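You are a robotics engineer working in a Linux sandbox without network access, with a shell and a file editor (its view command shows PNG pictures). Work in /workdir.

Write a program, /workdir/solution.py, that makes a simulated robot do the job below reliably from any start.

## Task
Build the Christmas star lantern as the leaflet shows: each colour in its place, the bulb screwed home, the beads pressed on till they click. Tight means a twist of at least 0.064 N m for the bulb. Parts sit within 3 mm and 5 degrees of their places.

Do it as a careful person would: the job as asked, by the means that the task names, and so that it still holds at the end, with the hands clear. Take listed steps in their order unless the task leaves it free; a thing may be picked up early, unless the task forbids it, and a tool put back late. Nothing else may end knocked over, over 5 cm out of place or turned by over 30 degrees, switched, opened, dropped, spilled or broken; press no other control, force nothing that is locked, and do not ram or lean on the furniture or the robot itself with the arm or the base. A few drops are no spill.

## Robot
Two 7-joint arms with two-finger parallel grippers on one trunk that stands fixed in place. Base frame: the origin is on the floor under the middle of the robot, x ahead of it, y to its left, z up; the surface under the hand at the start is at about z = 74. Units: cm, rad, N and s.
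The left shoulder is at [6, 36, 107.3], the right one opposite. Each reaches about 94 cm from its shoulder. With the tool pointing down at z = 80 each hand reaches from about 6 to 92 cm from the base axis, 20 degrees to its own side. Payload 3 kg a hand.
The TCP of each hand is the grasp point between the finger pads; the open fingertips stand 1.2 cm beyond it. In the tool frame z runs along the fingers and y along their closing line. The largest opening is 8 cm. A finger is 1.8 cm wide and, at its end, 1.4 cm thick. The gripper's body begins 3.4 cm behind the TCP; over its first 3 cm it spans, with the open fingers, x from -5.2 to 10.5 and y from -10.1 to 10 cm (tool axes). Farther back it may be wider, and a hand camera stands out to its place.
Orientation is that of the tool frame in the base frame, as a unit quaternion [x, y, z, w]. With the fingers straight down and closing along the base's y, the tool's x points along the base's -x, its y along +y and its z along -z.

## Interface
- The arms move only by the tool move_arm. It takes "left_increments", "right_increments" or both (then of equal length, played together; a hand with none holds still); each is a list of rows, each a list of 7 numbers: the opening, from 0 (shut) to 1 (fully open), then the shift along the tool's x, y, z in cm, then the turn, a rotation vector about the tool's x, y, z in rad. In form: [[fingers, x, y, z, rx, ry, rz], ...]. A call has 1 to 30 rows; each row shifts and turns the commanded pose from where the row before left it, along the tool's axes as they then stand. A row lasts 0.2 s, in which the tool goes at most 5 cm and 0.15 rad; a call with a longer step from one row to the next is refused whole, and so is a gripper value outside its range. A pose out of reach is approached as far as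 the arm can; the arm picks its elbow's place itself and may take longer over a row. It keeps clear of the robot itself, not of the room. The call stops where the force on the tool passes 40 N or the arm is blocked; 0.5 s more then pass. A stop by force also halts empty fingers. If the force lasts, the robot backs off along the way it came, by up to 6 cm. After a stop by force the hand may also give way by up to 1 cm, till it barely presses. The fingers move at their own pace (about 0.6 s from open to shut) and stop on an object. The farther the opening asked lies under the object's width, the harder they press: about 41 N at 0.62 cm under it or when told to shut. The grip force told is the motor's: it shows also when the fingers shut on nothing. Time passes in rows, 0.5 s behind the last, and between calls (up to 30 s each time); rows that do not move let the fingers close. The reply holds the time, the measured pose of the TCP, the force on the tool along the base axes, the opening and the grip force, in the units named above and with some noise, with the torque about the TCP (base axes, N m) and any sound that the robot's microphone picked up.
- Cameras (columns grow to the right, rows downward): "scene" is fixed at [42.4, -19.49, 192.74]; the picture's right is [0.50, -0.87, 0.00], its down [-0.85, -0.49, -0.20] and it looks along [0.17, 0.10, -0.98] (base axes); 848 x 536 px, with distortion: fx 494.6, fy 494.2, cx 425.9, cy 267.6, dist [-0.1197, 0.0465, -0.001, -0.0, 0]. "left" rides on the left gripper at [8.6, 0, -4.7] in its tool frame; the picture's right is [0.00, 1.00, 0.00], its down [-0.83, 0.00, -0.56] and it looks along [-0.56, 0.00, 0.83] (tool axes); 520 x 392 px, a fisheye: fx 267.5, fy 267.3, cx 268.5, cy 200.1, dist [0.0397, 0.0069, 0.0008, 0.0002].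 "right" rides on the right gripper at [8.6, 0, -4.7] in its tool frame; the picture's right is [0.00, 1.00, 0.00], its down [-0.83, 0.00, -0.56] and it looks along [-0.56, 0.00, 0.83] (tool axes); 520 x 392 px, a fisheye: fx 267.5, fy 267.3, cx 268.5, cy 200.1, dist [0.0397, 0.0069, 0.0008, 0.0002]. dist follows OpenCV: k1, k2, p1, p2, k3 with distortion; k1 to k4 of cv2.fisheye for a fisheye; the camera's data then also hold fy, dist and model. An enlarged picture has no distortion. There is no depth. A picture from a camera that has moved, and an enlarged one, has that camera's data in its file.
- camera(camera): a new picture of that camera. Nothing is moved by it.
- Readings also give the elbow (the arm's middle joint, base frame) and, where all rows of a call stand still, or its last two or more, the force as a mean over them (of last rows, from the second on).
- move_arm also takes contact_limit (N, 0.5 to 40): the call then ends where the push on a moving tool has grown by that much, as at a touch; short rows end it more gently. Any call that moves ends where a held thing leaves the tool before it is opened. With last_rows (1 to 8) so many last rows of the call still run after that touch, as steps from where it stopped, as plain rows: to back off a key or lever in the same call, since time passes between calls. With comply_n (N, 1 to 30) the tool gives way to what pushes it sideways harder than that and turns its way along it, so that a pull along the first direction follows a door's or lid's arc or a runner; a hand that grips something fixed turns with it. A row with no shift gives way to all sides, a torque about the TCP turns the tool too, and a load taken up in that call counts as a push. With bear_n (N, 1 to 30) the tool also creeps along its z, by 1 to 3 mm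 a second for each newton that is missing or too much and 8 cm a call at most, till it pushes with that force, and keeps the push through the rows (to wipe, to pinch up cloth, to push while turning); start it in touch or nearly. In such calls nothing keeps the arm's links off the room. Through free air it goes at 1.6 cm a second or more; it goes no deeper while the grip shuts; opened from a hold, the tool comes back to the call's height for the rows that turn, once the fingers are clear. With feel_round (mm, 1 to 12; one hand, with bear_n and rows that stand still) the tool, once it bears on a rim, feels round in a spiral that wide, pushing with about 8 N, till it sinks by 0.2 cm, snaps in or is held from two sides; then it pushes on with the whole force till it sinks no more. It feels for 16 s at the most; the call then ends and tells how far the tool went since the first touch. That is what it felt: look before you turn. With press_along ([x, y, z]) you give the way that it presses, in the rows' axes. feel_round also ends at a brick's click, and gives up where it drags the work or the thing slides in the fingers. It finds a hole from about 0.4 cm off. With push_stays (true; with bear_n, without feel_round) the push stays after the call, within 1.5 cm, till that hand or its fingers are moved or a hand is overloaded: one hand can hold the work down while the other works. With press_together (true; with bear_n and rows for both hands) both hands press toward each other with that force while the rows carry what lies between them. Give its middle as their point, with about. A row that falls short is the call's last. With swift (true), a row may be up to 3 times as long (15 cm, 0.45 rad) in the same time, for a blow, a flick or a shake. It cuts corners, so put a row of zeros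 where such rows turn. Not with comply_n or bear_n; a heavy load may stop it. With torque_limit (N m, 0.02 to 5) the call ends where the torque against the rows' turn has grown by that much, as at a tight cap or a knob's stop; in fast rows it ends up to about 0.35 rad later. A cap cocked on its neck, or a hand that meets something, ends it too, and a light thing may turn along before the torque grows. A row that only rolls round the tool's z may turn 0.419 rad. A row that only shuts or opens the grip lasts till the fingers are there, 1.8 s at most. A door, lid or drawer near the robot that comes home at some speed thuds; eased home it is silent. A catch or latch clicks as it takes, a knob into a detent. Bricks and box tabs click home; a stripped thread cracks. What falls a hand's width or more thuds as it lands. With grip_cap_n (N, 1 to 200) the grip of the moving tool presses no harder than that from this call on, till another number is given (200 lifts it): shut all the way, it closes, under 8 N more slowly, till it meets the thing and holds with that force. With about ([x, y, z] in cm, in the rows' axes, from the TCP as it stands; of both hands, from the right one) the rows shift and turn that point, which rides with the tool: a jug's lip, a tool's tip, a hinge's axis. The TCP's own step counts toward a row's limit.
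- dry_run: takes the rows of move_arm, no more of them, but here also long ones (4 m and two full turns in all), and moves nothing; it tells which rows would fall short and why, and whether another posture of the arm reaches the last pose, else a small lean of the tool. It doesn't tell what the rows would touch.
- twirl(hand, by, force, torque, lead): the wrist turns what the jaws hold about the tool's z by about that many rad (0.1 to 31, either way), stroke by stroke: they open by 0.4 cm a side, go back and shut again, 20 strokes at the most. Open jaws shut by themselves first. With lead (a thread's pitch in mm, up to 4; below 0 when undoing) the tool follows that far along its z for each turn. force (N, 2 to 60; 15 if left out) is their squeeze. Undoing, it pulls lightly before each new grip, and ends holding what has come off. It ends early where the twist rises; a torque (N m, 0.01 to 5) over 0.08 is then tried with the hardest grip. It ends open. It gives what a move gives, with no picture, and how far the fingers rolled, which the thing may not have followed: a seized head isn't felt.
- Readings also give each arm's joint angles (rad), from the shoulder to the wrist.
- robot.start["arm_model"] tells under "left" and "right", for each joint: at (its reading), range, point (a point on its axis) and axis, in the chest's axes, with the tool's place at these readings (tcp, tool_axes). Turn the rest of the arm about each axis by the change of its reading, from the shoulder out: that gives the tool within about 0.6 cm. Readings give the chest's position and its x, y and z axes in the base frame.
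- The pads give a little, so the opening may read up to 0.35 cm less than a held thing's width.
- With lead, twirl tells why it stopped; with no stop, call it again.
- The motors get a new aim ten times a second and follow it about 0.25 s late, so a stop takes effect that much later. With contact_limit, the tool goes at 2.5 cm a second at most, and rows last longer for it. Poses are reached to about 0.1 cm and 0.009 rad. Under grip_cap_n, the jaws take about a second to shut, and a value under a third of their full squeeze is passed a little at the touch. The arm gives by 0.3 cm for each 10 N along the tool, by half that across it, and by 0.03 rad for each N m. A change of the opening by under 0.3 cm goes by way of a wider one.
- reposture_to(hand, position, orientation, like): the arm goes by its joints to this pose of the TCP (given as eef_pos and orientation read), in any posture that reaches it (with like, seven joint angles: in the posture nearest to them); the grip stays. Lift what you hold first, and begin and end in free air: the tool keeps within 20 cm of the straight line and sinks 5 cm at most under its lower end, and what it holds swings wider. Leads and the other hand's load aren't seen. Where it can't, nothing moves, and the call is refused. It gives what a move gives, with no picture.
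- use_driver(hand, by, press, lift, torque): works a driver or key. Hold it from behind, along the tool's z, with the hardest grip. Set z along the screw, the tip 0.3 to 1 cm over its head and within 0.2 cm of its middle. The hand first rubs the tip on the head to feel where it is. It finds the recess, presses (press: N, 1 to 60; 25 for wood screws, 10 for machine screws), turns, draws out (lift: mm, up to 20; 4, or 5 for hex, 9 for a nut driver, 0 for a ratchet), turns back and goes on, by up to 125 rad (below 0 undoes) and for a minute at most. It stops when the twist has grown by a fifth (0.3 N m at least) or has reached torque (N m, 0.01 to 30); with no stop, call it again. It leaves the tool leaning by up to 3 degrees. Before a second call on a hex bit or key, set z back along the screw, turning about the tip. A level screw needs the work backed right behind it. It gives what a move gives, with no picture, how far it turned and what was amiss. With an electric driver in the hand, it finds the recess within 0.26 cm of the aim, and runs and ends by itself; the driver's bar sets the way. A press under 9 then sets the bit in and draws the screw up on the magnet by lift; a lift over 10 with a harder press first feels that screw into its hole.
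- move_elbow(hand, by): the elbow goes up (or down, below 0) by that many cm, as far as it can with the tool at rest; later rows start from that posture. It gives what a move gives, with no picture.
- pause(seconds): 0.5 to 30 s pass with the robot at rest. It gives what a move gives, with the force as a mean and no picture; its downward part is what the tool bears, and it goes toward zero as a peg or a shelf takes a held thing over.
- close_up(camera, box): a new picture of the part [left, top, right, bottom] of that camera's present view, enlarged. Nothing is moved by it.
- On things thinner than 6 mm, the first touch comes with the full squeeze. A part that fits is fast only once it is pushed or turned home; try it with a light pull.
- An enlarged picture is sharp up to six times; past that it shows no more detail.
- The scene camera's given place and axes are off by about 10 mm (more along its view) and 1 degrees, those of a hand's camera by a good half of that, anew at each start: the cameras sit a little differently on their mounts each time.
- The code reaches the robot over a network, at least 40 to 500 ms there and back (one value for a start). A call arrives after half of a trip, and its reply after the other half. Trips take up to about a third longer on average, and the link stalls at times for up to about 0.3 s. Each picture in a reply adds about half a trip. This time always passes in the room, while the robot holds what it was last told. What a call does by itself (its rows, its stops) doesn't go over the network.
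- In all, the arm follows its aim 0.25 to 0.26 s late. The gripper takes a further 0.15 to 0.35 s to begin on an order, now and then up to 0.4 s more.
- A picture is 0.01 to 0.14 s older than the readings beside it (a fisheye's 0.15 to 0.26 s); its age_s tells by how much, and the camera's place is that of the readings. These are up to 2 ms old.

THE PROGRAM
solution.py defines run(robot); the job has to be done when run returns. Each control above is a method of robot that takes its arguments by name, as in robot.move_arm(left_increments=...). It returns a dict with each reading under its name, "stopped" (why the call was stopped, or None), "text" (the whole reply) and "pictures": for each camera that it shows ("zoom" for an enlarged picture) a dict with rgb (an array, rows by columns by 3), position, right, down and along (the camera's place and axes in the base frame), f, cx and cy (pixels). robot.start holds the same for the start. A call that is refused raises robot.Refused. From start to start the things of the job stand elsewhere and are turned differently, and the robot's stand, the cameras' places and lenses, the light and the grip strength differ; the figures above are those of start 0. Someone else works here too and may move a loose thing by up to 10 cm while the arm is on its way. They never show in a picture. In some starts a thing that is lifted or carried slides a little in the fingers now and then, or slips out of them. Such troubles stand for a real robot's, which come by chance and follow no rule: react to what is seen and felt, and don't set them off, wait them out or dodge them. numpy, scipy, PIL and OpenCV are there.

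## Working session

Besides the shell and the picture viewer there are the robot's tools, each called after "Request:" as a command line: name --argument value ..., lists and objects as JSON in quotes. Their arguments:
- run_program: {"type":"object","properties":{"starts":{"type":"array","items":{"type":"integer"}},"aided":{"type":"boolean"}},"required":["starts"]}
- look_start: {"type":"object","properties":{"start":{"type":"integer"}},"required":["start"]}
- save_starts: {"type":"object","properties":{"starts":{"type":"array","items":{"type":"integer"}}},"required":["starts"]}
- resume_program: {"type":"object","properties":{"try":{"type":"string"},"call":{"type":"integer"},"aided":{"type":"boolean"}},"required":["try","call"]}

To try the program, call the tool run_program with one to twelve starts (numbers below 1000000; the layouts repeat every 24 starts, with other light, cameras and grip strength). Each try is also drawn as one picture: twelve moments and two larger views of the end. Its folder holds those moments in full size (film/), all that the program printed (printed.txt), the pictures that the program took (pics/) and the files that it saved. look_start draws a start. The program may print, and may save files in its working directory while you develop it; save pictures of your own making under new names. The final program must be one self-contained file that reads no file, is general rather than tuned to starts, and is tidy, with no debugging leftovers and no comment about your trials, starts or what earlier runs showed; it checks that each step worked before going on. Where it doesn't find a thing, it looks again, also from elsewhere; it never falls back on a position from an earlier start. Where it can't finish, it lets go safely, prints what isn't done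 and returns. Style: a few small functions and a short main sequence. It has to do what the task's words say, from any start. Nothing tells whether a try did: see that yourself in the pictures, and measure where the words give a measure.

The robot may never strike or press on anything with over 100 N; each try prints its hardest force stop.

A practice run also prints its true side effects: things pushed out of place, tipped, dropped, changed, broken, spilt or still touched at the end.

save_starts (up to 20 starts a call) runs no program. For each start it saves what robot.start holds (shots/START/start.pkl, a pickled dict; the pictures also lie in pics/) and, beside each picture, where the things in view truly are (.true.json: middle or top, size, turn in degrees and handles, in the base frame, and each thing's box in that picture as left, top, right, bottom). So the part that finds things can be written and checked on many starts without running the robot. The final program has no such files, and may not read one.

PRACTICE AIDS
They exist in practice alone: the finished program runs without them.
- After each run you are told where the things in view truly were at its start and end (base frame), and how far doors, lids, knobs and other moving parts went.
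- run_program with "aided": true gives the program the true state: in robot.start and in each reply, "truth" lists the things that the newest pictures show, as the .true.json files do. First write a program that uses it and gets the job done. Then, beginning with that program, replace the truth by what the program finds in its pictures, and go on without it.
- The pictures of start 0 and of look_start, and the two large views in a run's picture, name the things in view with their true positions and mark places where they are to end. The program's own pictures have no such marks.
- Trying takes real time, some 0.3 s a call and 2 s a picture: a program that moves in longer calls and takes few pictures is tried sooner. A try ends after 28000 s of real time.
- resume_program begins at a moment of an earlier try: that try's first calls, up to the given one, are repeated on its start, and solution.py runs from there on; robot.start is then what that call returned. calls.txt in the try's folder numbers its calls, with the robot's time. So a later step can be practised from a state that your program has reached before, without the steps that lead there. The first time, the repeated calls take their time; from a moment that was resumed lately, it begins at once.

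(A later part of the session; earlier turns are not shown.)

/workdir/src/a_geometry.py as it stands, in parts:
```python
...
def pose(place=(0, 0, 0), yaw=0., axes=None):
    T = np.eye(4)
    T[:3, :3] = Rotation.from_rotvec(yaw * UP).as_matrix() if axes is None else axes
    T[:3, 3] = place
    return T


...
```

Request:
run_program --starts '[100,101,102,103,104,105]'

```text
start 100: the program ran to its end; ended at 1087 s after 537 calls; force stops 0; side effects: none; picture: runs/012_start100/film.png
truly, at the start (base frame, cm): lantern frame middle [63.7, -16.4, 76.1], turned -91.0 degrees; star point middle [44.1, -28.1, 75.4], turned -179.0 degrees; fan pane middle [78.7, 32.7, 75.4], turned 177.0 degrees; star point middle [47.2, -36.6, 75.4], turned -88.0 degrees; fan pane middle [60.0, 4.8, 75.4], turned -94.0 degrees; star point middle [48.2, -44.3, 75.4], turned -105.0 degrees; fan pane middle [72.7, 18.2, 75.4], turned 166.0 degrees; star point middle [50.1, -62.7, 75.4], turned -158.0 degrees; fan pane middle [77.0, 5.5, 75.4], turned -82.0 degrees; star point middle [50.2, 3.5, 75.4], turned 176.0 degrees; fan pane middle [83.7, 21.4, 75.4], turned 92.0 degrees; shell dome middle [68.9, -42.3, 77.7], turned -58.0 degrees; reflector middle [58.7, 30.6, 74.7], turned 62.0 degrees; hoop middle [67.0, -44.0, 74.4], turned -83.0 degrees; bulb middle [61.2, 18.5, 76.0], turned -120.0 degrees; bead middle [44.5, -13.2, 74.8], turned -147.0 degrees
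truly, at the end (base frame, cm): lantern frame middle [63.5, -16.8, 76.1], turned -92.0 degrees; star point middle [69.2, -17.0, 76.0], turned -92.0 degrees; fan pane middle [68.2, -21.6, 76.0], turned -128.0 degrees; star point middle [56.3, -12.2, 76.0], turned 52.0 degrees; fan pane middle [59.8, -9.0, 76.0], turned 16.0 degrees; star point middle [56.1, -20.8, 76.0], turned 124.0 degrees; fan pane middle [54.1, -16.4, 76.0], turned 88.0 degrees; star point middle [64.0, -23.6, 76.0], turned -164.0 degrees; fan pane middle [59.3, -24.2, 76.0], turned 160.0 degrees; star point middle [64.4, -10.0, 76.0], turned -21.0 degrees; fan pane middle [68.6, -12.1, 76.0], turned -55.0 degrees; shell dome middle [61.9, -17.2, 78.3], turned -20.0 degrees; reflector middle [62.0, -16.7, 75.2], turned -30.0 degrees; hoop middle [62.0, -16.8, 76.7], turned -92.0 degrees; bead middle [65.9, -6.1, 78.0], turned -139.0 degrees; bead middle [53.1, -9.8, 78.0], turned 32.0 degrees
Mishap: the reflector is no longer there.
DONE 1087.2

start 101: the program ran to its end; ended at 1349 s after 650 calls; force stops 0; side effects: none; picture: runs/012_start101/film.png
truly, at the start (base frame, cm): lantern frame middle [66.3, -16.5, 76.1], turned -88.0 degrees; star point middle [46.4, -8.9, 75.4], turned -15.0 degrees; fan pane middle [80.5, 30.4, 75.4], turned 18.0 degrees; star point middle [47.1, -38.5, 75.4], turned -126.0 degrees; fan pane middle [57.2, 6.5, 75.4], turned -90.0 degrees; star point middle [46.8, -51.3, 75.4], turned -93.0 degrees; fan pane middle [66.9, 19.0, 75.4], turned -92.0 degrees; star point middle [42.1, -68.9, 75.4], turned 158.0 degrees; fan pane middle [76.8, 4.9, 75.4], turned -112.0 degrees; star point middle [75.8, 18.6, 75.4], turned 29.0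 degrees; fan pane middle [66.3, 34.9, 75.4], turned 34.0 degrees; shell dome middle [69.6, -47.9, 77.7], turned -46.0 degrees; reflector middle [50.7, 35.6, 74.7], turned 55.0 degrees; hoop middle [67.1, -49.7, 74.4], turned -79.0 degrees; bulb middle [45.0, 16.0, 76.0], turned -68.0 degrees; bead middle [56.6, 17.1, 74.8], turned 118.0 degrees
truly, at the end (base frame, cm): lantern frame middle [66.3, -16.4, 76.1], turned -89.0 degrees; star point middle [58.9, -20.8, 76.0], turned 127.0 degrees; fan pane middle [71.2, -21.0, 76.0], turned -125.0 degrees; star point middle [58.7, -12.2, 76.0], turned 55.0 degrees; fan pane middle [62.1, -8.8, 76.0], turned 19.0 degrees; star point middle [66.9, -9.5, 76.0], turned -17.0 degrees; fan pane middle [56.7, -16.6, 76.0], turned 91.0 degrees; star point middle [67.1, -23.1, 76.0], turned -161.0 degrees; fan pane middle [62.5, -24.0, 76.0], turned 162.0 degrees; star point middle [71.9, -16.2, 76.0], turned -89.0 degrees; fan pane middle [71.0, -11.6, 76.0], turned -53.0 degrees; shell dome middle [64.6, -16.8, 78.3], turned -17.0 degrees; reflector middle [64.7, -16.4, 75.2], turned 16.0 degrees; hoop middle [64.7, -16.4, 76.7], turned -89.0 degrees; bulb middle [64.7, -16.4, 77.0], turned -100.0 degrees; bead middle [76.0, -16.2, 78.0], turned 98.0 degrees
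Mishap: the star point is no longer there.
DONE 1348.9

start 102: the program ran to its end; ended at 1487 s after 627 calls; force stops 1, the hardest at 40 N; side effects: none; picture: runs/012_start102/film.png
truly, at the start (base frame, cm): lantern frame middle [68.6, -19.7, 76.1], turned -96.0 degrees; star point middle [47.2, -33.7, 75.4], turned -95.0 degrees; fan pane middle [73.8, 21.6, 75.4], turned 101.0 degrees; star point middle [48.6, -45.2, 75.4], turned -83.0 degrees; fan pane middle [56.6, 2.0, 75.4], turned -110.0 degrees; star point middle [48.8, -54.4, 75.4], turned -89.0 degrees; fan pane middle [65.7, 3.0, 75.4], turned -87.0 degrees; star point middle [46.6, -62.5, 75.4], turned -84.0 degrees; fan pane middle [73.3, 4.2, 75.4], turned -82.0 degrees; star point middle [46.5, 1.5, 75.4], turned 77.0 degrees; fan pane middle [63.2, 20.2, 75.4], turned 102.0 degrees; shell dome middle [65.1, -52.2, 77.7], turned -49.0 degrees; reflector middle [47.3, 32.9, 74.7], turned -39.0 degrees; hoop middle [67.5, -50.7, 74.4], turned -77.0 degrees; bulb middle [54.7, 16.1, 76.0], turned -94.0 degrees; bead middle [80.2, 15.2, 74.8], turned -42.0 degrees
truly, at the end (base frame, cm): lantern frame middle [68.5, -19.3, 76.1], turned -95.0 degrees; star point middle [60.9, -22.8, 76.0], turned 121.0 degrees; fan pane middle [73.0, -24.4, 76.0], turned -131.0 degrees; star point middle [74.2, -19.8, 76.0], turned -95.0 degrees; fan pane middle [65.2, -11.4, 76.0], turned 13.0 degrees; star point middle [69.8, -12.5, 76.0], turned -23.0 degrees; fan pane middle [59.2, -18.4, 76.0], turned 84.0 degrees; star point middle [61.6, -14.4, 76.0], turned 49.0 degrees; fan pane middle [64.0, -26.5, 76.0], turned 157.0 degrees; star point middle [68.6, -26.2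, 76.0], turned -167.0 degrees; fan pane middle [73.8, -15.0, 76.0], turned -60.0 degrees; shell dome middle [66.9, -19.6, 78.3], turned -23.0 degrees; hoop middle [67.0, -19.2, 76.7], turned -23.0 degrees; bead middle [80.2, 15.2, 74.8], turned -42.0 degrees; bead middle [46.0, 24.4, 74.8], turned -37.0 degrees; bead middle [51.0, -9.6, 74.8], turned -175.0 degrees
Mishap: the star point is no longer there.
Mishap: the hoop slipped out.
Mishap: no frame in sight.
Mishap: no frame in sight.
Mishap: no frame in sight.
Mishap: no frame in sight.
Traceback (most recent call last):
  File "solution.py", line 1330, in run
    b.persist(b.install, kind, seat)
    ~~~~~~~~~^^^^^^^^^^^^^^^^^^^^^^^
  File "solution.py", line 1135, in persist
    raise Trouble('too many mishaps')
<run_path>.Trouble: too many mishaps

start 103: the program ran to its end; ended at 1357 s after 567 calls; force stops 0; side effects: none; picture: runs/012_start103/film.png
truly, at the start (base frame, cm): lantern frame middle [66.4, -15.8, 76.1], turned -89.0 degrees; star point middle [46.5, -33.4, 75.4], turned -173.0 degrees; fan pane middle [61.2, 16.8, 75.4], turned 167.0 degrees; star point middle [47.4, -41.6, 75.4], turned -101.0 degrees; fan pane middle [45.0, 12.8, 75.4], turned -49.0 degrees; star point middle [48.5, -51.6, 75.4], turned -93.0 degrees; fan pane middle [68.6, 5.0, 75.4], turned -8.0 degrees; star point middle [46.8, -62.3, 75.4], turned 101.0 degrees; fan pane middle [80.3, 4.1, 75.4], turned 97.0 degrees; star point middle [45.6, 1.1, 75.4], turned -2.0 degrees; fan pane middle [76.7, 21.4, 75.4], turned 108.0 degrees; shell dome middle [65.7, -42.6, 77.7], turned -36.0 degrees; reflector middle [58.0, 36.1, 74.7], turned 2.0 degrees; hoop middle [66.1, -44.4, 74.4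], turned -90.0 degrees; bulb middle [55.8, 24.4, 76.0], turned -161.0 degrees; bead middle [63.9, 30.6, 74.8], turned -83.0 degrees
truly, at the end (base frame, cm): lantern frame middle [66.5, -16.2, 76.1], turned -89.0 degrees; star point middle [67.1, -9.4, 76.0], turned -16.0 degrees; fan pane middle [71.5, -20.9, 76.0], turned -125.0 degrees; star point middle [72.2, -16.1, 76.0], turned -89.0 degrees; fan pane middle [62.7, -23.8, 76.0], turned 164.0 degrees; star point middle [59.1, -12.2, 76.0], turned 55.0 degrees; fan pane middle [57.1, -16.4, 76.0], turned 92.0 degrees; star point middle [59.2, -20.6, 76.0], turned 128.0 degrees; fan pane middle [62.5, -8.8, 76.0], turned 19.0 degrees; star point middle [67.4, -23.0, 76.0], turned -161.0 degrees; fan pane middle [71.3, -11.3, 76.0], turned -52.0 degrees; shell dome middle [64.8, -16.7, 78.3], turned -17.0 degrees; hoop middle [65.0, -16.3, 76.7], turned -89.0 degrees; bead middle [56.0, -23.1, 78.0], turned -129.0 degrees; bead middle [68.7, -26.9, 78.0], turned -26.0 degrees; bead middle [76.3, -16.1, 78.0], turned 117.0 degrees
Mishap: the green fan pane is no longer there.
Mishap: the frame is no longer where it was.
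Mishap: the right arm did not get there: stopped in row 12 (right hand): the held thing left the tool; the commanded pose is now the measured one.
DONE 1356.2

start 104: the program ran to its end; ended at 1079 s after 515 calls; force stops 0; side effects: none; picture: runs/012_start104/film.png
truly, at the start (base frame, cm): lantern frame middle [72.0, -24.5, 76.1], turned -90.0 degrees; star point middle [52.7, -32.5, 75.4], turned 172.0 degrees; fan pane middle [83.6, 21.5, 75.4], turned 46.0 degrees; star point middle [51.7, -49.8, 75.4], turned 10.0 degrees; fan pane middle [63.6, -2.4, 75.4], turned -92.0 degrees; star point middle [51.1, -61.5, 75.4], turned 143.0 degrees; fan pane middle [70.7, -1.7, 75.4], turned -91.0 degrees; star point middle [61.2, -76.5, 75.4], turned 152.0 degrees; fan pane middle [84.3, 1.1, 75.4], turned 3.0 degrees; star point middle [52.7, 0.3, 75.4], turned -128.0 degrees; fan pane middle [71.6, 12.2, 75.4], turned -93.0 degrees; shell dome middle [71.7, -49.6, 77.7], turned -91.0 degrees; reflector middle [57.6, 25.5, 74.7], turned -85.0 degrees; hoop middle [71.3, -53.4, 74.4], turned -77.0 degrees; bulb middle [64.4, 7.8, 76.0], turned -16.0 degrees; bead middle [52.9, -15.8, 74.8], turned 171.0 degrees
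truly, at the end (base frame, cm): lantern frame middle [72.1, -24.7, 76.1], turned -90.0 degrees; star point middle [72.9, -18.0, 76.0], turned -18.0 degrees; fan pane middle [77.1, -29.5, 76.0], turned -126.0 degrees; star point middle [64.8, -20.5, 76.0], turned 54.0 degrees; fan pane middle [68.3, -17.1, 76.0], turned 18.0 degrees; star point middle [64.7, -28.9, 76.0], turned 126.0 degrees; fan pane middle [62.7, -24.7, 76.0], turned 90.0 degrees; star point middle [77.9, -24.8, 76.0], turned -90.0 degrees; fan pane middle [68.2, -32.3, 76.0], turned 162.0 degrees; star point middle [72.8, -31.7, 76.0], turned -162.0 degrees; fan pane middle [77.1, -20.1, 76.0], turned -54.0 degrees; shell dome middle [70.5, -25.2, 78.3], turned -18.0 degrees; reflector middle [70.6, -24.8, 75.2], turned -74.0 degrees; hoop middle [70.6, -24.7, 76.7], turned -90.0 degrees; bulb middle [70.6, -24.7, 77.0], turned -16.0 degrees; bead middle [74.0, -35.5, 78.0], turned 110.0 degrees
DONE 1078.4

start 105: the program ran to its end; ended at 1336 s after 646 calls; force stops 0; side effects: none; picture: runs/012_start105/film.png
truly, at the start (base frame, cm): lantern frame middle [67.6, -11.0, 76.1], turned -92.0 degrees; star point middle [54.6, -28.6, 75.4], turned -96.0 degrees; fan pane middle [76.3, 24.7, 75.4], turned 178.0 degrees; star point middle [54.6, -36.5, 75.4], turned -90.0 degrees; fan pane middle [61.8, 12.8, 75.4], turned -92.0 degrees; star point middle [53.0, -45.9, 75.4], turned -75.0 degrees; fan pane middle [70.3, 13.7, 75.4], turned -86.0 degrees; star point middle [53.8, -61.5, 75.4], turned 129.0 degrees; fan pane middle [84.6, 8.2, 75.4], turned 26.0 degrees; star point middle [51.8, 15.3, 75.4], turned 45.0 degrees; fan pane middle [79.5, 36.6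, 75.4], turned -176.0 degrees; shell dome middle [71.5, -45.4, 77.7], turned -65.0 degrees; reflector middle [66.2, 35.2, 74.7], turned -98.0 degrees; hoop middle [73.2, -41.1, 74.4], turned -79.0 degrees; bulb middle [65.3, 26.4, 76.0], turned 34.0 degrees; bead middle [72.4, 4.8, 74.8], turned 87.0 degrees
truly, at the end (base frame, cm): lantern frame middle [67.6, -11.4, 76.1], turned -102.0 degrees; star point middle [73.1, -12.6, 76.0], turned -102.0 degrees; fan pane middle [71.4, -17.0, 76.0], turned -138.0 degrees; star point middle [59.5, -14.0, 76.0], turned 114.0 degrees; fan pane middle [65.3, -3.0, 76.0], turned 6.0 degrees; star point middle [61.4, -5.6, 76.0], turned 42.0 degrees; fan pane middle [58.3, -9.3, 76.0], turned 77.0 degrees; star point middle [66.9, -18.3, 76.0], turned -174.0 degrees; fan pane middle [62.1, -17.8, 76.0], turned 150.0 degrees; star point middle [69.7, -4.8, 76.0], turned -30.0 degrees; fan pane middle [73.4, -7.7, 76.0], turned -66.0 degrees; shell dome middle [65.9, -11.5, 78.3], turned -30.0 degrees; hoop middle [66.1, -11.1, 76.7], turned -30.0 degrees; bead middle [71.8, -1.3, 78.0], turned 112.0 degrees; bead middle [58.6, -2.6, 78.0], turned 150.0 degrees; bead middle [77.2, -13.4, 78.0], turned 166.0 degrees
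Mishap: the star point is no longer there.
Mishap: the right arm did not get there: stopped in row 7 (right hand): the held thing left the tool; the commanded pose is now the measured one.
DONE 1335.3
```

```bash
cd /workdir; grep -v ' seen ' runs/012_start102/log.txt | sed 's/  */ /g' | cut -c1-200 | awk '/===== hoop/{p=1} p' | head -60
```

```text
[383 843s] ===== hoop
[384 847s] move r [ 61.62 -49.25 104.27 0. 0. -0.23] err [ 0.065 0.164 0.101 -0.004 0.004 0.001] w 2.19
[386 847s] any#133 find hoop 0.99 at [ 67.5 -50.68 73.97] moved [ 0.145 -0.034 -0.004 -0. 0. 0.22 ]
[387 854s] move r [ 63.22 -60.6 79.79 -0. 0. -0.41] err [0.22 0.01 0.237 0.001 0.004 0.001] w 4.61
[388 854s] fit#134 pick hoop 0.93 at [ 67.47 -50.63 73.99] moved [-0.016 0.061 0.018 -0. 0. 0. ]
[389 856s] move r [ 63.19 -60.54 76.66 -0. 0. -0.41] err [ 0.195 -0.051 0.195 0.001 0.004 0.001] w 4.61
[390 858s] feel r {'step': 0.3} False err [ 0.203 -0.033 0.055 0. 0.002 0.001] F [0.2, -0.3, 2.0] w 4.61
[391 859s] ! move_arm stops so far: 1, the hardest at 40 N stopped in row 1 (right hand): the force on the tool passed its limit at 40 N (the readings are from after the stop); the commanded pose is n
[391 859s] grip r (0, 200) w 2.85 38.6 F [0.0, 0.0, -0.2]
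[392 863s] ! move_arm stops so far: 1, the hardest at 40 N 
[392 863s] move r [ 71.95 -29.15 80.41 0. 0. 0.52] err [-0.073 -0.136 0.056 0.001 0.002 0.001] w 0.0
[392 863s] TROUBLE the hoop slipped out
[393 865s] ! move_arm stops so far: 1, the hardest at 40 N 
[393 865s] grip r (1.0,) w 1.0 0.0 F [-0.1, 1.0, 0.5]
[394 866s] ! move_arm stops so far: 1, the hardest at 40 N 
[394 866s] move r [ 71.95 -29.15 84.91 0. 0. 0.52] err [ 0.021 -0.14 0.086 0.001 0.002 0.001] w 1.0
[395 869s] ! move_arm stops so far: 1, the hardest at 40 N 
[395 869s] move r [ 66.41 -19.72 93.64 -0.09 0.34 0.26] err [ 0.035 -0.088 -0.004 0.003 0.001 -0.002] w 1.0
[396 869s] fit#135 check_frame frame 0.60 at [ 66.71 -19.65 73.94] moved [-0.095 -0.012 0.004 0. 0. -0.005]
[397 872s] ! move_arm stops so far: 1, the hardest at 40 N 
[397 872s] move r [ 40. -12. 107.97 0. 0. 0. ] err [-0.05 -0.06 -0.139 -0.004 0.002 -0.002] w 1.0
[399 875s] ! move_arm stops so far: 1, the hardest at 40 N 
[399 875s] move r [ 62. -14. 107.97 0. 0. 0. ] err [-0.04 0.02 -0.009 -0.004 0.002 -0.002] w 1.0
[401 879s] ! move_arm stops so far: 1, the hardest at 40 N 
[401 879s] move r [ 62. -60. 107.97 0. 0. -0. ] err [-0.12 -0.07 -0.039 -0.002 0.002 -0.002] w 1.0
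[403 882s] ! move_arm stops so far: 1, the hardest at 40 N 
[403 882s] move r [ 42. -75. 107.97 0. 0. 0. ] err [-0.01 -0.07 0.071 -0.004 0.002 -0.002] w 1.0
[405 885s] ! move_arm stops so far: 1, the hardest at 40 N 
[405 885s] move r [ 44. -56. 107.97 0. 0. -0.48] err [-0.063 -0.012 0.041 0.002 -0. 0. ] w 1.0
[406 889s] ! move_arm stops so far: 1, the hardest at 40 N 
[406 889s] move l [ 62. 0. 107.97 0. 0. 0. ] err [-0.04 0.04 -0.019 -0.002 -0.006 0. ] w 2.16
[408 892s] ! move_arm stops so far: 1, the hardest at 40 N 
[408 892s] move l [ 64. 34. 107.97 0. 0. -0. ] err [ 0.06 0.03 -0.039 -0.002 -0.006 0. ] w 2.16
[410 896s] ! move_arm stops so far: 1, the hardest at 40 N 
[410 896s] move l [ 40. 18. 107.97 0. 0. 0. ] err [ 0.08 0. -0.049 0.004 0. -0.002] w 2.16
[412 916s] ! move_arm stops so far: 1, the hardest at 40 N 
[412 916s] move l [ 36. 50. 107.97 0. 0. 0.44] err [ 0.146 -0.053 -0.079 0. -0.002 -0.003] w 2.16
[413 919s] ! move_arm stops so far: 1, the hardest at 40 N 
[413 919s] move r [ 60.87 -48.01 104.27 0. 0. -0.22] err [-0.024 0.075 -0.019 0.004 -0. -0.001] w 1.0
[415 919s] any#136 find hoop 0.99 at [ 66.85 -49.09 73.98] moved [ 0.091 -0.047 0.008 -0. -0. 0.538]
[416 926s] ! move_arm stops so far: 1, the hardest at 40 N 
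[416 926s] move r [ 61.31 -39.81 79.8 -0. -0. 0.54] err [ 0.012 -0.07 0.069 -0.002 0.001 -0.002] w 4.47
[417 926s] fit#137 pick hoop 0.92 at [ 66.85 -49.09 73.99] moved [ 0.002 0.001 0.015 -0. 0. -0. ]
[418 928s] ! move_arm stops so far: 1, the hardest at 40 N 
[418 928s] move r [ 61.32 -39.81 76.66 -0. -0. 0.54] err [-0.003 -0.094 -0.057 -0.002 0.001 -0.003] w 4.47
[419 930s] ! move_arm stops so far: 1, the hardest at 40 N 
[419 930s] feel r {'step': 0.3} False err [-0.034 -0.043 -0.037 -0.002 0.001 -0.003] F [-0.2, 0.1, -1.1] w 4.47
[420 931s] ! move_arm stops so far: 1, the hardest at 40 N 
[420 931s] grip r (0, 200) w 2.88 38.1 F [-0.1, -0.1, 0.3]
[421 935s] ! move_arm stops so far: 1, the hardest at 40 N 
[421 935s] move r [ 56.93 -15.13 80.49 -0. 0. 1.14] err [-0.102 -0.008 0.052 -0.003 -0. -0.001] w 2.87
[422 935s] fit#138 carry hoop 0.79 at [ 66.76 -19.42 79.09] moved [ 0.066 0.01 0.021 -0.001 -0.004 0.003]
[422 935s] fit#139 carry hoop 0.79 at [ 66.76 -19.42 79.09] moved [ 0.071 0.018 0.028 -0.002 -0.004 0.004]
[422 935s] fit#140 check_frame frame 0.60 at [ 66.79 -19.53 73.95] moved [ 0.062 0.125 0.018 0. -0. -0.003]
[423 937s] ! move_arm stops so far: 1, the hardest at 40 N 
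[423 937s] move r [ 57.02 -15.01 80.3 -0. 0.01 1.14] err [-0.069 -0.077 -0.019 -0.004 -0.005 0.001] w 2.87
[424 939s] ! move_arm stops so far: 1, the hardest at 40 N 
[424 939s] feel r {} False err [ 0.002 -0.066 -0.029 -0. -0.003 0.001] F [-0.2, 0.3, -1.4] w 2.87
[425 940s] ! move_arm stops so far: 1, the hardest at 40 N 
[425 940s] move r [ 56.98 -14.98 79.78 -0. 0.01 1.14] err [ 0.002 -0.01 -0.006 -0. -0.003 0.001] w 2.87
```

View /workdir/runs/012_start102/film.png

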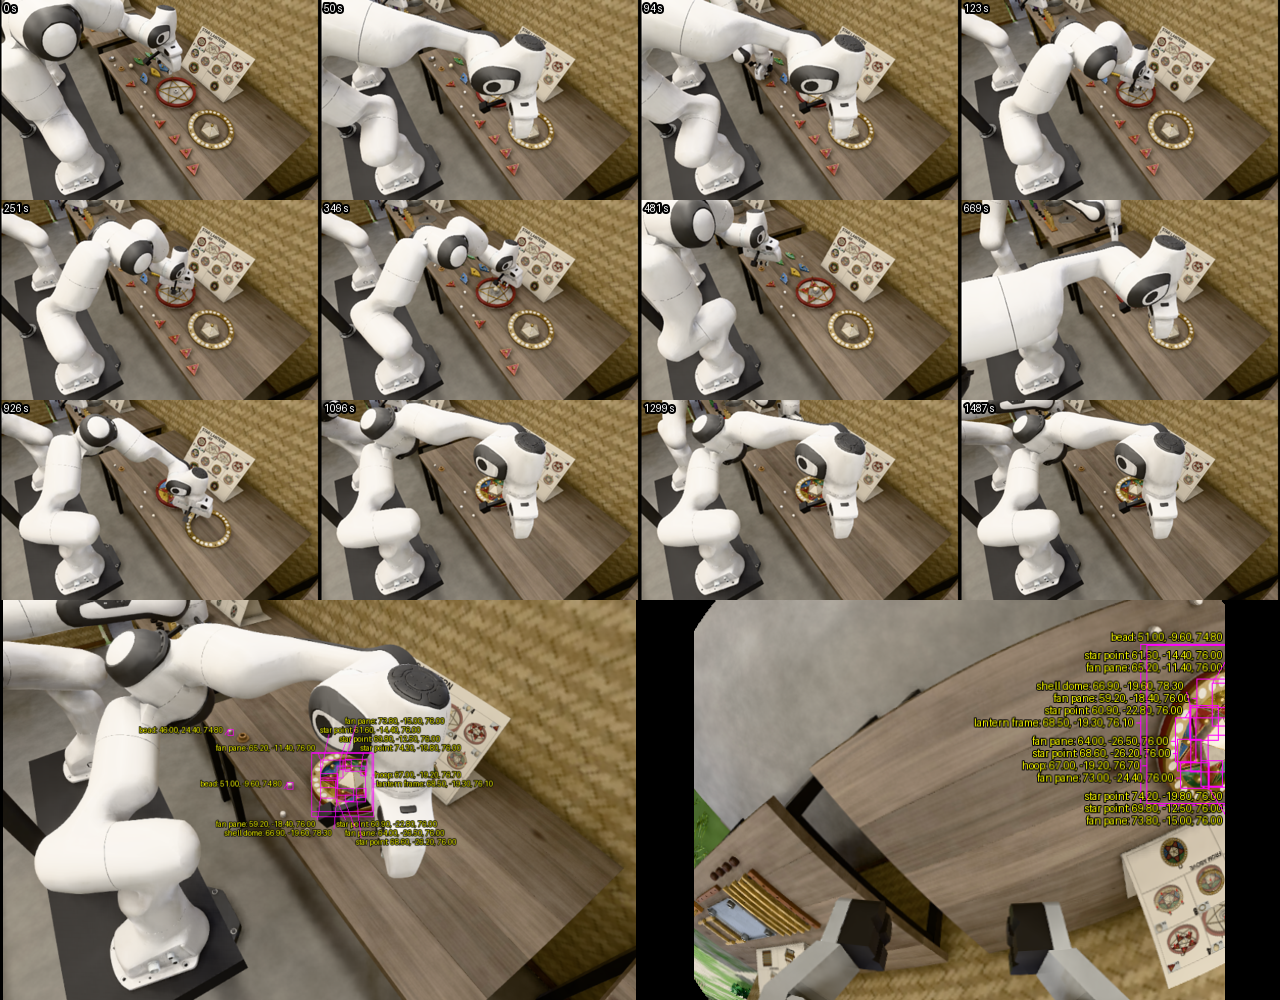

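```bash
cd /workdir; cat > dev/lg.sh <<'E'
#!/bin/bash
# cleaned log
grep -v ' seen ' /workdir/runs/$1/log.txt | sed 's/stops so far: [0-9]*, the hardest at [0-9]* N//; s/  */ /g; s/stopped in row/row/; s/(right hand)//; s/; the commanded pose.*one//' | grep -v '! [a-z_]* *$' | cut -c1-${W:-160}
E
chmod +x dev/lg.sh; dev/lg.sh 012_start102 | awk '/\[425 /{p=1} p' | head -24; echo; dev/lg.sh 012_start103 | grep -B7 -A1 'TROUBLE the \(frame\|right\)'; echo; dev/lg.sh 012_start105 | grep -B9 -A12 'TROUBLE the right'
```

```text
[425 940s] move r [ 56.98 -14.98 79.78 -0. 0.01 1.14] err [ 0.002 -0.01 -0.006 -0. -0.003 0.001] w 2.87
[425 940s] off [-0.003 0.037 2.275 0. -0.003 -0.001]
[426 942s] ! move_arm row 7 : TOUCH 
[426 942s] feel r {'step': 0.1} True err [ 0.053 -0.055 -1.996 -0. -0.003 0.001] F [0.0, -1.4, -1.1] w 2.87
[426 942s] off [-0.045 -0.016 1.875 0. -0.003 -0.001]
[427 961s] ! move_arm the right tool went since the first touch: [0.15, 0.13, -0.17] 
[427 961s] off [ 0.457 -0.108 -0.087 -0.001 -0.002 0.022]
[428 963s] grip r (3.87,) w 3.88 0.1 F [0.0, 0.0, 0.8]
[429 965s] move r [ 57.21 -14.86 81.91 -0. 0. 1.16] err [ 0.125 -0.164 0.13 -0.002 -0.001 0.021] w 3.88
[430 965s] fit#141 check_frame frame 0.34 at [ 66.92 -19.31 73.97] moved [0.112 0.234 0.017 0. 0. 0.002]
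[433 971s] move r [ 66.39 -19.6 93.67 -0.09 0.34 0.26] err [-0.071 -0.064 -0.062 0.005 -0.001 -0.003] w 3.88
[434 971s] fit#142 check_frame frame 0.41 at [ 66.9 -19.22 73.97] moved [ 0.075 0.322 0.012 -0. -0. 0.025]
[435 974s] move r [ 48. -30. 107.97 0. 0. -0. ] err [-0.05 0.05 0.031 -0.004 -0.002 0. ] w 3.88
[437 977s] move r [ 64. -35. 107.97 0. 0. 0. ] err [ 0.02 0.06 -0.009 0.004 -0.004 0. ] w 3.88
[439 980s] move r [ 48. -62. 107.97 0. 0. 0. ] err [ 0.02 -0.07 0.031 0.004 -0.004 0. ] w 3.88
[441 983s] move r [ 44. -56. 107.97 0. 0. -0.48] err [-0.095 -0.074 0.051 -0.004 -0.009 -0.002] w 3.88
[442 987s] move l [ 48. 0. 107.97 0. 0. 0. ] err [-0.15 0.07 -0.079 0.004 -0.004 -0.006] w 2.16
[444 990s] move l [ 66. 14. 107.97 0. 0. 0. ] err [-0.01 -0.04 -0.089 -0.002 -0.006 -0.006] w 2.16
[446 992s] move l [ 48. 27. 107.97 0. 0. -0. ] err [ 0.13 -0.04 -0.079 -0.002 -0.006 -0.006] w 2.16
[448 1011s] move l [ 36. 50. 107.97 0. 0. 0.44] err [ 0.193 0.013 -0.069 -0.002 -0. -0.003] w 2.16
[449 1014s] move r [ 40. -12. 107.97 0. 0. 0. ] err [ 0.09 -0.04 0.151 -0.002 -0.002 -0.006] w 3.88
[451 1017s] move r [ 62. -14. 107.97 0. 0. 0. ] err [ 0.11 0.12 0.131 -0.002 -0.002 -0.006] w 3.88
[453 1021s] move r [ 62. -60. 107.97 0. 0. -0. ] err [-0.03 -0.03 -0.049 0. -0.002 -0.006] w 3.88
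[455 1024s] move r [ 42. -75. 107.97 0. 0. 0. ] err [-0.1 0.04 0.051 0. -0.002 -0.004] w 3.88

[480 1172s] move r [45.24 0.05 77.51 0. -0. 1.05] err [-0.165 -0.075 0.192 -0.001 0.002 0.004] w 3.3
[481 1175s] feel r {'step': 0.3} False err [-0.014 -0.174 0.172 -0.001 0.002 0.004] F [-0.6, -0.3, -0.7] w 3.3
[482 1176s] grip r (0, 200) w 1.49 34.8 F [0.8, 1.0, 0.4]
[483 1180s] move r [55.68 -9.7 80.68 0. -0. 0.19] err [-0.089 -0.103 0.1 -0.002 -0.003 -0.002] w 1.49
[484 1180s] fit#163 carry bead 0.49 at [55.82 -9.76 79.2 ] moved [ 0.003 0.065 0.044 0.004 -0. -0. ]
[484 1180s] fit#164 carry bead 0.53 at [55.82 -9.73 79.2 ] moved [-0.023 0.084 0.045 0.003 -0.013 -0. ]
[484 1180s] fit#165 check_frame frame 0.38 at [ 65.07 -16.16 74.05] moved [ 0.101 -0.025 0.003 0. -0. -0.004]
[484 1180s] TROUBLE the frame is no longer where it was
[485 1184s] ! move_arm row 12 : the held thing left the tool 
[485 1184s] move r [45.25 -0. 77.61 -0. 0. 1.04] err [ 0.015 -0.151 0.136 0.005 -0. 0.007] w 0.01
[485 1184s] TROUBLE the right arm did not get there: row 12 : the held thing left the tool
[486 1186s] grip r (1.01,) w 0.96 0.0 F [-0.1, 0.5, 0.6]

[380 806s] move r [60.58 4.43 97.9 0. 0. 0.64] err [-0.166 0.239 -0.016 -0.003 0.009 0.003] w 2.2
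[382 806s] any#113 find blue fan pane 0.79 at [65.34 7.93 74.01] moved [ 0.336 0.532 0.003 -0. -0. -1.647]
[383 814s] move r [65.34 7.93 81.41 -0. 0. 0.97] err [-0.109 -0.003 0.078 -0.005 0.004 -0.002] w 3.03
[384 814s] fit#114 pick blue fan pane 0.80 at [65.33 7.89 74.02] moved [ 0.047 -0.007 0.009 -0. -0. 0. ]
[385 816s] move r [65.33 7.89 78.82 -0. 0. 0.97] err [-0.028 0.001 -0.084 -0.005 0.004 -0.001] w 3.03
[386 818s] feel r {'step': 0.3} False err [-0.044 0.085 0.036 -0.005 0.004 -0.001] F [-0.6, -0.1, -0.2] w 3.03
[387 819s] grip r (0, 200) w 1.22 29.4 F [0.1, -0.2, -0.4]
[388 821s] ! move_arm row 7 : the held thing left the tool 
[388 821s] move r [ 62.2 -17.66 81.47 0. 0.01 0.52] err [-10.019 13.313 -0.731 0.002 0.002 -0.296] w 0.0
[388 821s] TROUBLE the right arm did not get there: row 7 : the held thing left the tool
[389 822s] grip r (1.0,) w 1.03 0.2 F [-1.4, -0.1, -0.8]
[392 826s] move r [64.3 -1.13 86.72 -0. 0.01 0.81] err [-0.025 -0.099 -0.091 -0.001 0.002 0.004] w 1.03
[393 828s] move r [ 65.76 -11.17 93.72 -0.13 0.32 0.39] err [ 0.063 0.017 -0.205 -0.003 0. 0.002] w 1.03
[394 828s] fit#115 check_frame frame 0.71 at [ 66.06 -10.97 74. ] moved [-0.019 0.021 0.003 0. 0. 0.001]
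[395 832s] move r [ 40. -12. 108. 0. 0. 0.] err [ 0.05 0.04 -0.006 -0.002 -0.004 0.006] w 1.03
[397 834s] move r [ 62. -14. 108. 0. 0. 0.] err [ 0.1 -0.21 -0.206 -0.002 -0.004 0.006] w 1.03
[401 841s] move r [ 62. -60. 108. 0. 0. -0.] err [-0.01 -0.11 0.044 0.006 0.002 -0.002] w 1.03
[403 844s] move r [ 42. -75. 108. 0. 0. 0.] err [ 0.05 -0.14 -0.096 0.006 0.002 -0.002] w 1.03
[405 846s] move r [ 44. -56. 108. 0. 0. -0.48] err [-0.157 -0.256 -0.016 -0. -0.002 0.002] w 1.03
[406 850s] move l [ 62. 0. 108. 0. 0. 0.] err [-0.05 -0.14 0.204 -0.004 -0.006 0.004] w 2.19
[408 854s] move l [ 64. 34. 108. 0. 0. -0.] err [ 0.09 -0.06 -0.036 -0.004 -0.006 0.004] w 2.19
[410 857s] move l [ 40. 18. 108. 0. 0. 0.] err [ 0.15 -0.23 -0.186 -0.004 -0.006 0.004] w 2.19
```

```bash
cd /workdir; for s in 100 101 103 104 105; do echo "== $s"; dev/lg.sh 012_start$s | grep 'check_frame' | awk '{printf "%s ", $6}'; echo; dev/lg.sh 012_start$s | grep '] sits' | sed 's/.*\] sits //; s/ fan pane//; s/star //' | python3 -c "
import sys,re
o=[]
for l in sys.stdin:
    n=l.split()[0]; v=[float(x) for x in re.findall(r'-?\d+\.\d*',l)]
    o.append('%s %.2f/%.2f/%.2f/%.3f'%(n[:3],v[0],(v[1]**2+v[2]**2)**.5,v[3],sum(x*x for x in v[4:])**.5))
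print(' '.join(o))"; dev/lg.sh 012_start$s | grep 'twist\|twirl' | sed 's/.*\] //' | cut -c1-110 | awk '/twirl/{print; next}{printf "%s %.3f, ", $1,$2}'; echo;  dev/lg.sh 012_start$s | grep -c 'first touch';  dev/lg.sh 012_start$s | grep clicked | awk '{printf "%s ",$4}'; echo; done
```

```text
== 100
0.80 0.54 0.77 0.74 0.80 0.74 0.73 0.75 0.76 0.75 0.70 0.67 0.73 0.72 0.74 0.68 0.69 0.65 0.73 0.71 0.77 0.69 0.68 0.69 0.65 0.63 0.65 0.65 0.57 0.57 0.61 0.73 0.71 0.59 0.56 0.74 0.80 0.66 0.71 0.73 0.61 
ref 0.74/0.09/0.01/0.004 bul 0.88/0.01/0.01/0.005 poi 0.82/0.06/0.01/0.007 poi 0.80/0.05/0.01/0.007 poi 0.78/0.03/0.03/0.013 poi 0.82/0.03/-0.01/0.015 poi 0.78/0.07/0.01/0.004 gre 0.82/0.13/0.05/0.015 blu 0.85/0.05/0.03/0.008 yel 0.71/0.05/0.09/0.004 blu 0.82/0.04/-0.00/0.010 gre 0.78/0.10/-0.04/0.009 dom 0.86/0.02/0.03/0.009 hoo 0.90/0.03/0.10/0.002 bea 0.83/0.06/0.15/0.012 bea 0.84/0.11/0.11/0.008 bea 0.75/0.04/0.10/0.006 bea 0.83/0.05/0.14/0.008 bea 0.75/0.05/0.11/0.007
! twirl fingers rolled: 18.326 strokes: 7 ['left_mean force', 'right_mean force', 'fingers rolled', 'strokes']
! twirl fingers rolled: 0.209 strokes: 2 stopped: the twist at the wrist rose to the torque asked for ['left_m
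twist 0.065, twist 0.075, twist8 0.066, twist 0.030, twist 0.065, twist 0.080, twist8 0.058, twist 0.070, twist 0.055, twist 0.135, twist8 0.026, twist 0.045, twist 0.135, twist8 0.178, 
0
True True True True True 
== 101
0.60 0.79 0.76 0.79 0.77 0.79 0.75 0.70 0.71 0.66 0.72 0.72 0.77 0.73 0.77 0.74 0.70 0.66 0.71 0.70 0.69 0.65 0.70 0.65 0.66 0.64 0.66 0.61 0.57 0.56 0.62 0.67 0.46 0.53 0.77 0.58 0.68 0.67 0.59 0.72 0.78 0.62 
ref 0.74/0.06/0.00/0.000 bul 0.86/0.01/0.01/0.004 poi 0.76/0.09/-0.01/0.014 poi 0.83/0.06/0.02/0.006 poi 0.82/0.05/0.03/0.007 poi 0.87/0.07/-0.01/0.006 poi 0.79/0.06/0.04/0.013 gre 0.85/0.08/-0.02/0.004 blu 0.85/0.03/0.01/0.005 yel 0.74/0.12/0.05/0.011 blu 0.77/0.11/0.00/0.012 gre 0.85/0.03/0.03/0.010 dom 0.82/0.04/0.01/0.006 hoo 0.91/0.08/0.06/0.002 bea 0.85/0.33/0.16/0.008 bea 0.77/0.11/0.17/0.016 bea 0.86/0.05/0.11/0.002 bea 0.82/0.09/0.12/0.009 bea 0.85/0.13/0.10/0.013 bea 0.78/0.05/0.10/0.007
! twirl fingers rolled: 18.326 strokes: 7 ['left_mean force', 'right_mean force', 'fingers rolled', 'strokes']
! twirl fingers rolled: 0.332 strokes: 2 stopped: the twist at the wrist rose to the torque asked for ['left_m
twist 0.181, twist8 0.071, twist 0.161, twist8 0.126, 
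2
True True True True True 
== 103
0.55 0.75 0.71 0.80 0.77 0.74 0.73 0.68 0.45 0.69 0.70 0.71 0.71 0.74 0.70 0.70 0.71 0.72 0.71 0.72 0.70 0.71 0.74 0.66 0.65 0.65 0.71 0.65 0.57 0.54 0.71 0.70 0.78 0.63 0.38 0.56 0.59 0.70 0.71 0.61 0.82 0.79 0.54 
ref 0.76/0.06/-0.00/0.001 bul 0.87/0.00/-0.00/0.003 poi 0.84/0.04/-0.02/0.009 poi 0.83/0.08/-0.06/0.029 poi 0.84/0.05/-0.05/0.010 poi 0.84/0.03/-0.01/0.012 poi 0.87/0.10/0.02/0.003 gre 0.80/0.10/-0.02/0.013 blu 0.87/0.06/-0.01/0.004 yel 0.75/0.07/-0.02/0.018 blu 0.83/0.05/-0.04/0.010 gre 0.80/0.04/-0.06/0.006 dom 0.83/0.06/-0.03/0.003 hoo 0.89/0.02/0.07/0.003 bea 0.84/0.19/0.10/0.004 bea 0.85/0.13/0.14/0.010 bea 0.82/0.10/0.07/0.004 bea 0.87/0.08/0.10/0.009 bea 0.76/0.08/0.12/0.006
! twirl fingers rolled: 15.202 strokes: 8 ['left_mean force', 'right_mean force', 'fingers rolled', 'strokes']
! twirl fingers rolled: 3.229 strokes: 4 stopped: the twist at the wrist rose to the torque asked for ['left_m
twist 0.089, twist8 0.066, twist 0.044, twist 0.064, twist 0.079, twist8 0.051, twist 0.054, twist 0.204, twist8 0.140, 
2
True True True True True 
== 104
0.56 0.79 0.75 0.80 0.79 0.72 0.71 0.68 0.71 0.76 0.69 0.75 0.74 0.77 0.66 0.67 0.67 0.72 0.71 0.67 0.62 0.71 0.69 0.70 0.72 0.67 0.67 0.57 0.49 0.68 0.64 0.65 0.62 0.60 0.71 0.60 0.66 0.64 0.65 0.53 
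ref 0.75/0.04/0.00/0.001 bul 0.87/0.01/0.01/0.004 poi 0.80/0.05/-0.01/0.009 poi 0.83/0.05/-0.07/0.019 poi 0.78/0.07/0.02/0.011 poi 0.81/0.04/-0.01/0.007 poi 0.79/0.07/0.02/0.008 gre 0.85/0.02/0.02/0.008 blu 0.86/0.15/-0.00/0.009 yel 0.69/0.06/0.06/0.016 blu 0.78/0.11/-0.02/0.017 gre 0.82/0.08/-0.00/0.004 dom 0.81/0.05/-0.02/0.004 hoo 0.92/0.07/0.09/0.005 bea 0.86/0.12/0.12/0.001 bea 0.84/0.06/0.15/0.007 bea 0.82/0.04/0.08/0.005 bea 0.84/0.04/0.10/0.004 bea 0.83/0.09/0.10/0.011
! twirl fingers rolled: 18.326 strokes: 7 ['left_mean force', 'right_mean force', 'fingers rolled', 'strokes']
! twirl fingers rolled: 0.209 strokes: 2 stopped: the twist at the wrist rose to the torque asked for ['left_m
twist 0.055, twist 0.070, twist 0.055, twist 0.035, twist 0.095, twist8 0.090, twist 0.105, twist8 -0.083, twist 0.140, twist8 0.114, 
4
True True True True True 
== 105
0.57 0.75 0.73 0.81 0.71 0.72 0.71 0.69 0.70 0.67 0.70 0.77 0.77 0.70 0.77 0.75 0.67 0.65 0.72 0.70 0.69 0.66 0.71 0.70 0.76 0.62 0.61 0.67 0.62 0.53 0.62 0.64 0.69 0.62 0.67 0.61 0.65 0.70 0.66 0.80 0.68 0.62 
ref 0.73/0.06/0.04/0.005 bul 0.86/0.01/0.01/0.004 poi 0.79/0.05/-0.06/0.009 poi 0.81/0.08/-0.04/0.009 poi 0.79/0.03/0.03/0.007 poi 0.83/0.07/-0.00/0.010 poi 0.81/0.10/-0.02/0.015 gre 0.78/0.18/-0.04/0.021 blu 0.85/0.07/0.02/0.007 yel 0.77/0.06/0.13/0.016 blu 0.75/0.05/0.00/0.013 gre 0.79/0.04/-0.05/0.003 dom 0.80/0.09/-0.02/0.007 hoo 0.92/0.09/0.08/0.003 bea 0.85/0.05/0.14/0.008 bea 0.84/0.06/0.14/0.008 bea 0.84/0.07/0.14/0.007 bea 0.84/0.06/0.11/0.004 bea 0.76/0.08/0.11/0.007
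! twirl fingers rolled: 18.151 strokes: 7 ['left_mean force', 'right_mean force', 'fingers rolled', 'strokes']
! twirl fingers rolled: 2.374 strokes: 3 stopped: the twist at the wrist rose to the torque asked for ['left_m
twist 0.001, twist -0.014, twist 0.001, twist 0.026, twist 0.006, twist 0.016, twist 0.086, twist8 0.063, twist 0.071, twist8 0.059, twist 0.091, twist8 0.075, twist 0.141, twist8 0.123, 
1
True True True True True 
```

```bash
cd /workdir; dev/lg.sh 012_start103 | grep -A14 'TROUBLE the right' | cut -c1-120; W=200 dev/lg.sh 012_start104 | awk '/===== bead/{n++} n==2' | tail -22;  W=200 dev/lg.sh 012_start105 | awk '/===== hoop/{n++} /===== bead/{n++} n==1' | tail -16
```

```text
[485 1184s] TROUBLE the right arm did not get there: row 12 : the held thing left the tool
[486 1186s] grip r (1.01,) w 0.96 0.0 F [-0.1, 0.5, 0.6]
[487 1187s] move r [45.37 -0.09 81.97 -0.01 -0. 1.04] err [ 0.042 0.091 0.03 -0. 0. -0. ] w 0.96
[488 1191s] move r [ 64.5 -16.31 93.78 -0.11 0.33 0.32] err [-0.141 0.065 0.05 0.008 0.002 -0.002] w 0.96
[489 1191s] fit#166 check_frame frame 0.56 at [ 65.05 -16.22 74.04] moved [ 0.083 -0.077 -0.007 -0. 0. -0.007]
[490 1195s] move r [48.96 2.97 92.81 0. 0. 0.74] err [-0.067 0.157 0.043 0.004 0.006 0. ] w 0.96
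[492 1195s] any#167 find bead 0.77 at [53.42 7.13 74.01] moved [ 0.017 0.13 -0.008 -0. 0. -0. ]
[493 1202s] move r [53.42 7.13 80.11 -0. 0. 1.05] err [-0.061 -0.106 0.055 0.002 0.001 -0.004] w 3.31
[494 1202s] fit#168 pick bead 0.77 at [53.39 7.15 74. ] moved [-0.03 0.015 -0.003 0. -0. 0. ]
[495 1204s] move r [53.39 7.15 77.5 0. -0. 1.05] err [-0.096 -0.016 0.102 0.002 0.001 -0.004] w 3.31
[496 1206s] feel r {'step': 0.3} False err [ 0.037 0.034 0.032 0.002 0.001 -0.004] F [0.2, -0.4, -0.2] w 3.31
[497 1208s] grip r (0, 200) w 1.46 35.3 F [0.7, -0.7, -0.2]
[498 1211s] move r [55.76 -9.72 80.8 -0. 0. 0.19] err [ 0.009 -0.009 0.073 0.004 0.006 0.002] w 1.46
[499 1211s] fit#169 carry bead 0.46 at [55.81 -9.69 79.22] moved [-0.005 0.073 0.037 -0.01 0.009 -0. ]
[499 1211s] fit#170 carry bead 0.50 at [55.76 -9.66 79.23] moved [-0.067 0.05 0.055 -0.026 0.026 -0. ]
[441 949s] grip r (0, 200) w 1.47 26.0 F [0.5, -0.2, 0.3]
[442 953s] move r [ 74.24 -14.02 81.16 -0. 0. 0.52] err [-0.037 -0.116 -0.209 0.007 -0.003 0.002] w 1.47
[443 953s] fit#148 carry bead 0.63 at [ 74.43 -14.11 79.54] moved [-0.001 0.044 0.035 -0.018 -0.004 -0. ]
[443 953s] fit#149 carry bead 0.67 at [ 74.44 -14.12 79.53] moved [ 0.013 0.047 0.021 -0.038 -0.021 -0. ]
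[443 953s] fit#150 check_frame frame 0.65 at [ 70.74 -24.78 74.09] moved [-0.071 -0.011 0.01 0. -0. -0.002]
[444 954s] move r [ 74.12 -14.07 80.93 0.01 -0.01 0.52] err [-0.053 -0.131 -0.175 -0.001 0.003 -0.001] w 1.47
[445 956s] feel r {} False err [-0.11 -0.152 -0.154 -0.001 0.003 -0.001] F [-0.7, -0.6, 0.2] w 1.47
[446 957s] move r [ 74.01 -14.02 80.33 0.01 -0.01 0.52] err [-0.079 -0.096 -0.134 -0.001 0.003 -0.001] w 1.47
[446 957s] off [-0.011 -0.002 1.446 -0.003 0. 0.001]
[447 961s] feel r {'step': 0.1} False err [-0.139 -0.059 -0.433 -0.001 0.003 -0.001] F [-0.2, 0.2, 0.9] w 1.47
[447 961s] off [-0.057 0.047 0.226 -0.003 0. 0.001]
[447 961s] off [-0.057 0.047 0.226 -0.003 0. 0.001]
[447 961s] off [-0.057 0.047 0.226 -0.003 0. 0.001]
[448 964s] ! move_arm heard: snap 
[448 964s] feel r {'force': 20.0, 'step': 0.1} False err [-0.216 -0.064 -1.248 0.002 -0.007 0.002] F [-4.4, -0.5, 16.1] w 1.46
[448 964s] clicked True
[449 966s] grip r (2.46,) w 2.44 0.1 F [0.0, -0.2, -0.2]
[450 967s] move r [ 74.01 -14.02 82.28 0.01 -0.01 0.52] err [-0.19 -0.066 -0.238 -0.001 0.003 0.002] w 2.44
[451 967s] fit#151 check_frame frame 0.62 at [ 70.73 -24.79 74.09] moved [-0.013 -0.004 0. -0. -0. 0.001]
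[451 967s] fit#152 sits bead 0.84 at [ 74.25 -14. 77.31] moved [ 0.002 0.059 0.146 -0.006 0.003 0. ]
[451 967s] fit#153 sits bead 0.84 at [ 74.24 -14. 77.33] moved [ 0. 0.052 0.161 -0.002 0.006 0. ]
[451 967s] sits bead 0.84 [ 0.002 0.059 0.146 -0.006 0.003 0. ]
[504 1066s] fit#148 check_frame frame 0.53 at [ 66.23 -11.01 74.01] moved [ 0.001 -0.033 0.018 0. 0. 0. ]
[505 1068s] move r [ 75.54 -16.37 80.49 -0. -0.01 1.05] err [-0.001 0.099 0.017 0.004 0.004 0.003] w 2.89
[506 1070s] feel r {} False err [-0.021 0.063 -0.083 0.004 0.004 0.003] F [0.2, -0.1, -1.2] w 2.89
[507 1070s] move r [ 75.56 -16.42 79.96 -0. -0.01 1.05] err [-0.063 0.074 -0.023 0.004 0.004 0.003] w 2.89
[508 1071s] move r [ 75.56 -16.47 79.99 -0. -0.01 1.05] err [-0.103 0.093 0.009 0.004 0.004 0.003] w 2.89
[509 1072s] move r [ 75.56 -16.51 80.02 -0. -0.01 1.05] err [-0.143 0.112 0.042 0.004 0.004 0.003] w 2.89
[509 1072s] off [ 0.057 0.027 2.243 -0.004 0.004 -0.003]
[510 1078s] feel r {'step': 0.1} False err [-0.037 0.015 -0.128 -0.002 0.001 0.002] F [-0.1, 0.4, -0.5] w 2.89
[510 1078s] off [-0.056 -0.061 0.079 0.002 0.001 -0.002]
[510 1078s] off [-0.056 -0.061 0.079 0.002 0.001 -0.002]
[511 1079s] grip r (3.89,) w 3.89 0.1 F [0.0, 0.6, 0.2]
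[512 1081s] move r [ 75.56 -16.51 82.13 -0. -0.01 1.05] err [-0.018 0.028 -0.038 -0.002 0.001 0.002] w 3.89
[513 1081s] fit#149 check_frame frame 0.62 at [ 66.27 -10.99 74.01] moved [ 0.034 0.024 0. -0. -0. -0. ]
[513 1081s] fit#150 sits hoop 0.92 at [ 66.22 -11.07 76.3 ] moved [-0.086 0. 0.083 0.003 0. 0.001]
[513 1081s] fit#151 sits hoop 0.92 at [ 66.22 -11.07 76.31] moved [-0.088 -0. 0.085 0.003 -0. 0.001]
[513 1081s] sits hoop 0.92 [-0.086 0. 0.083 0.003 0. 0.001]
```

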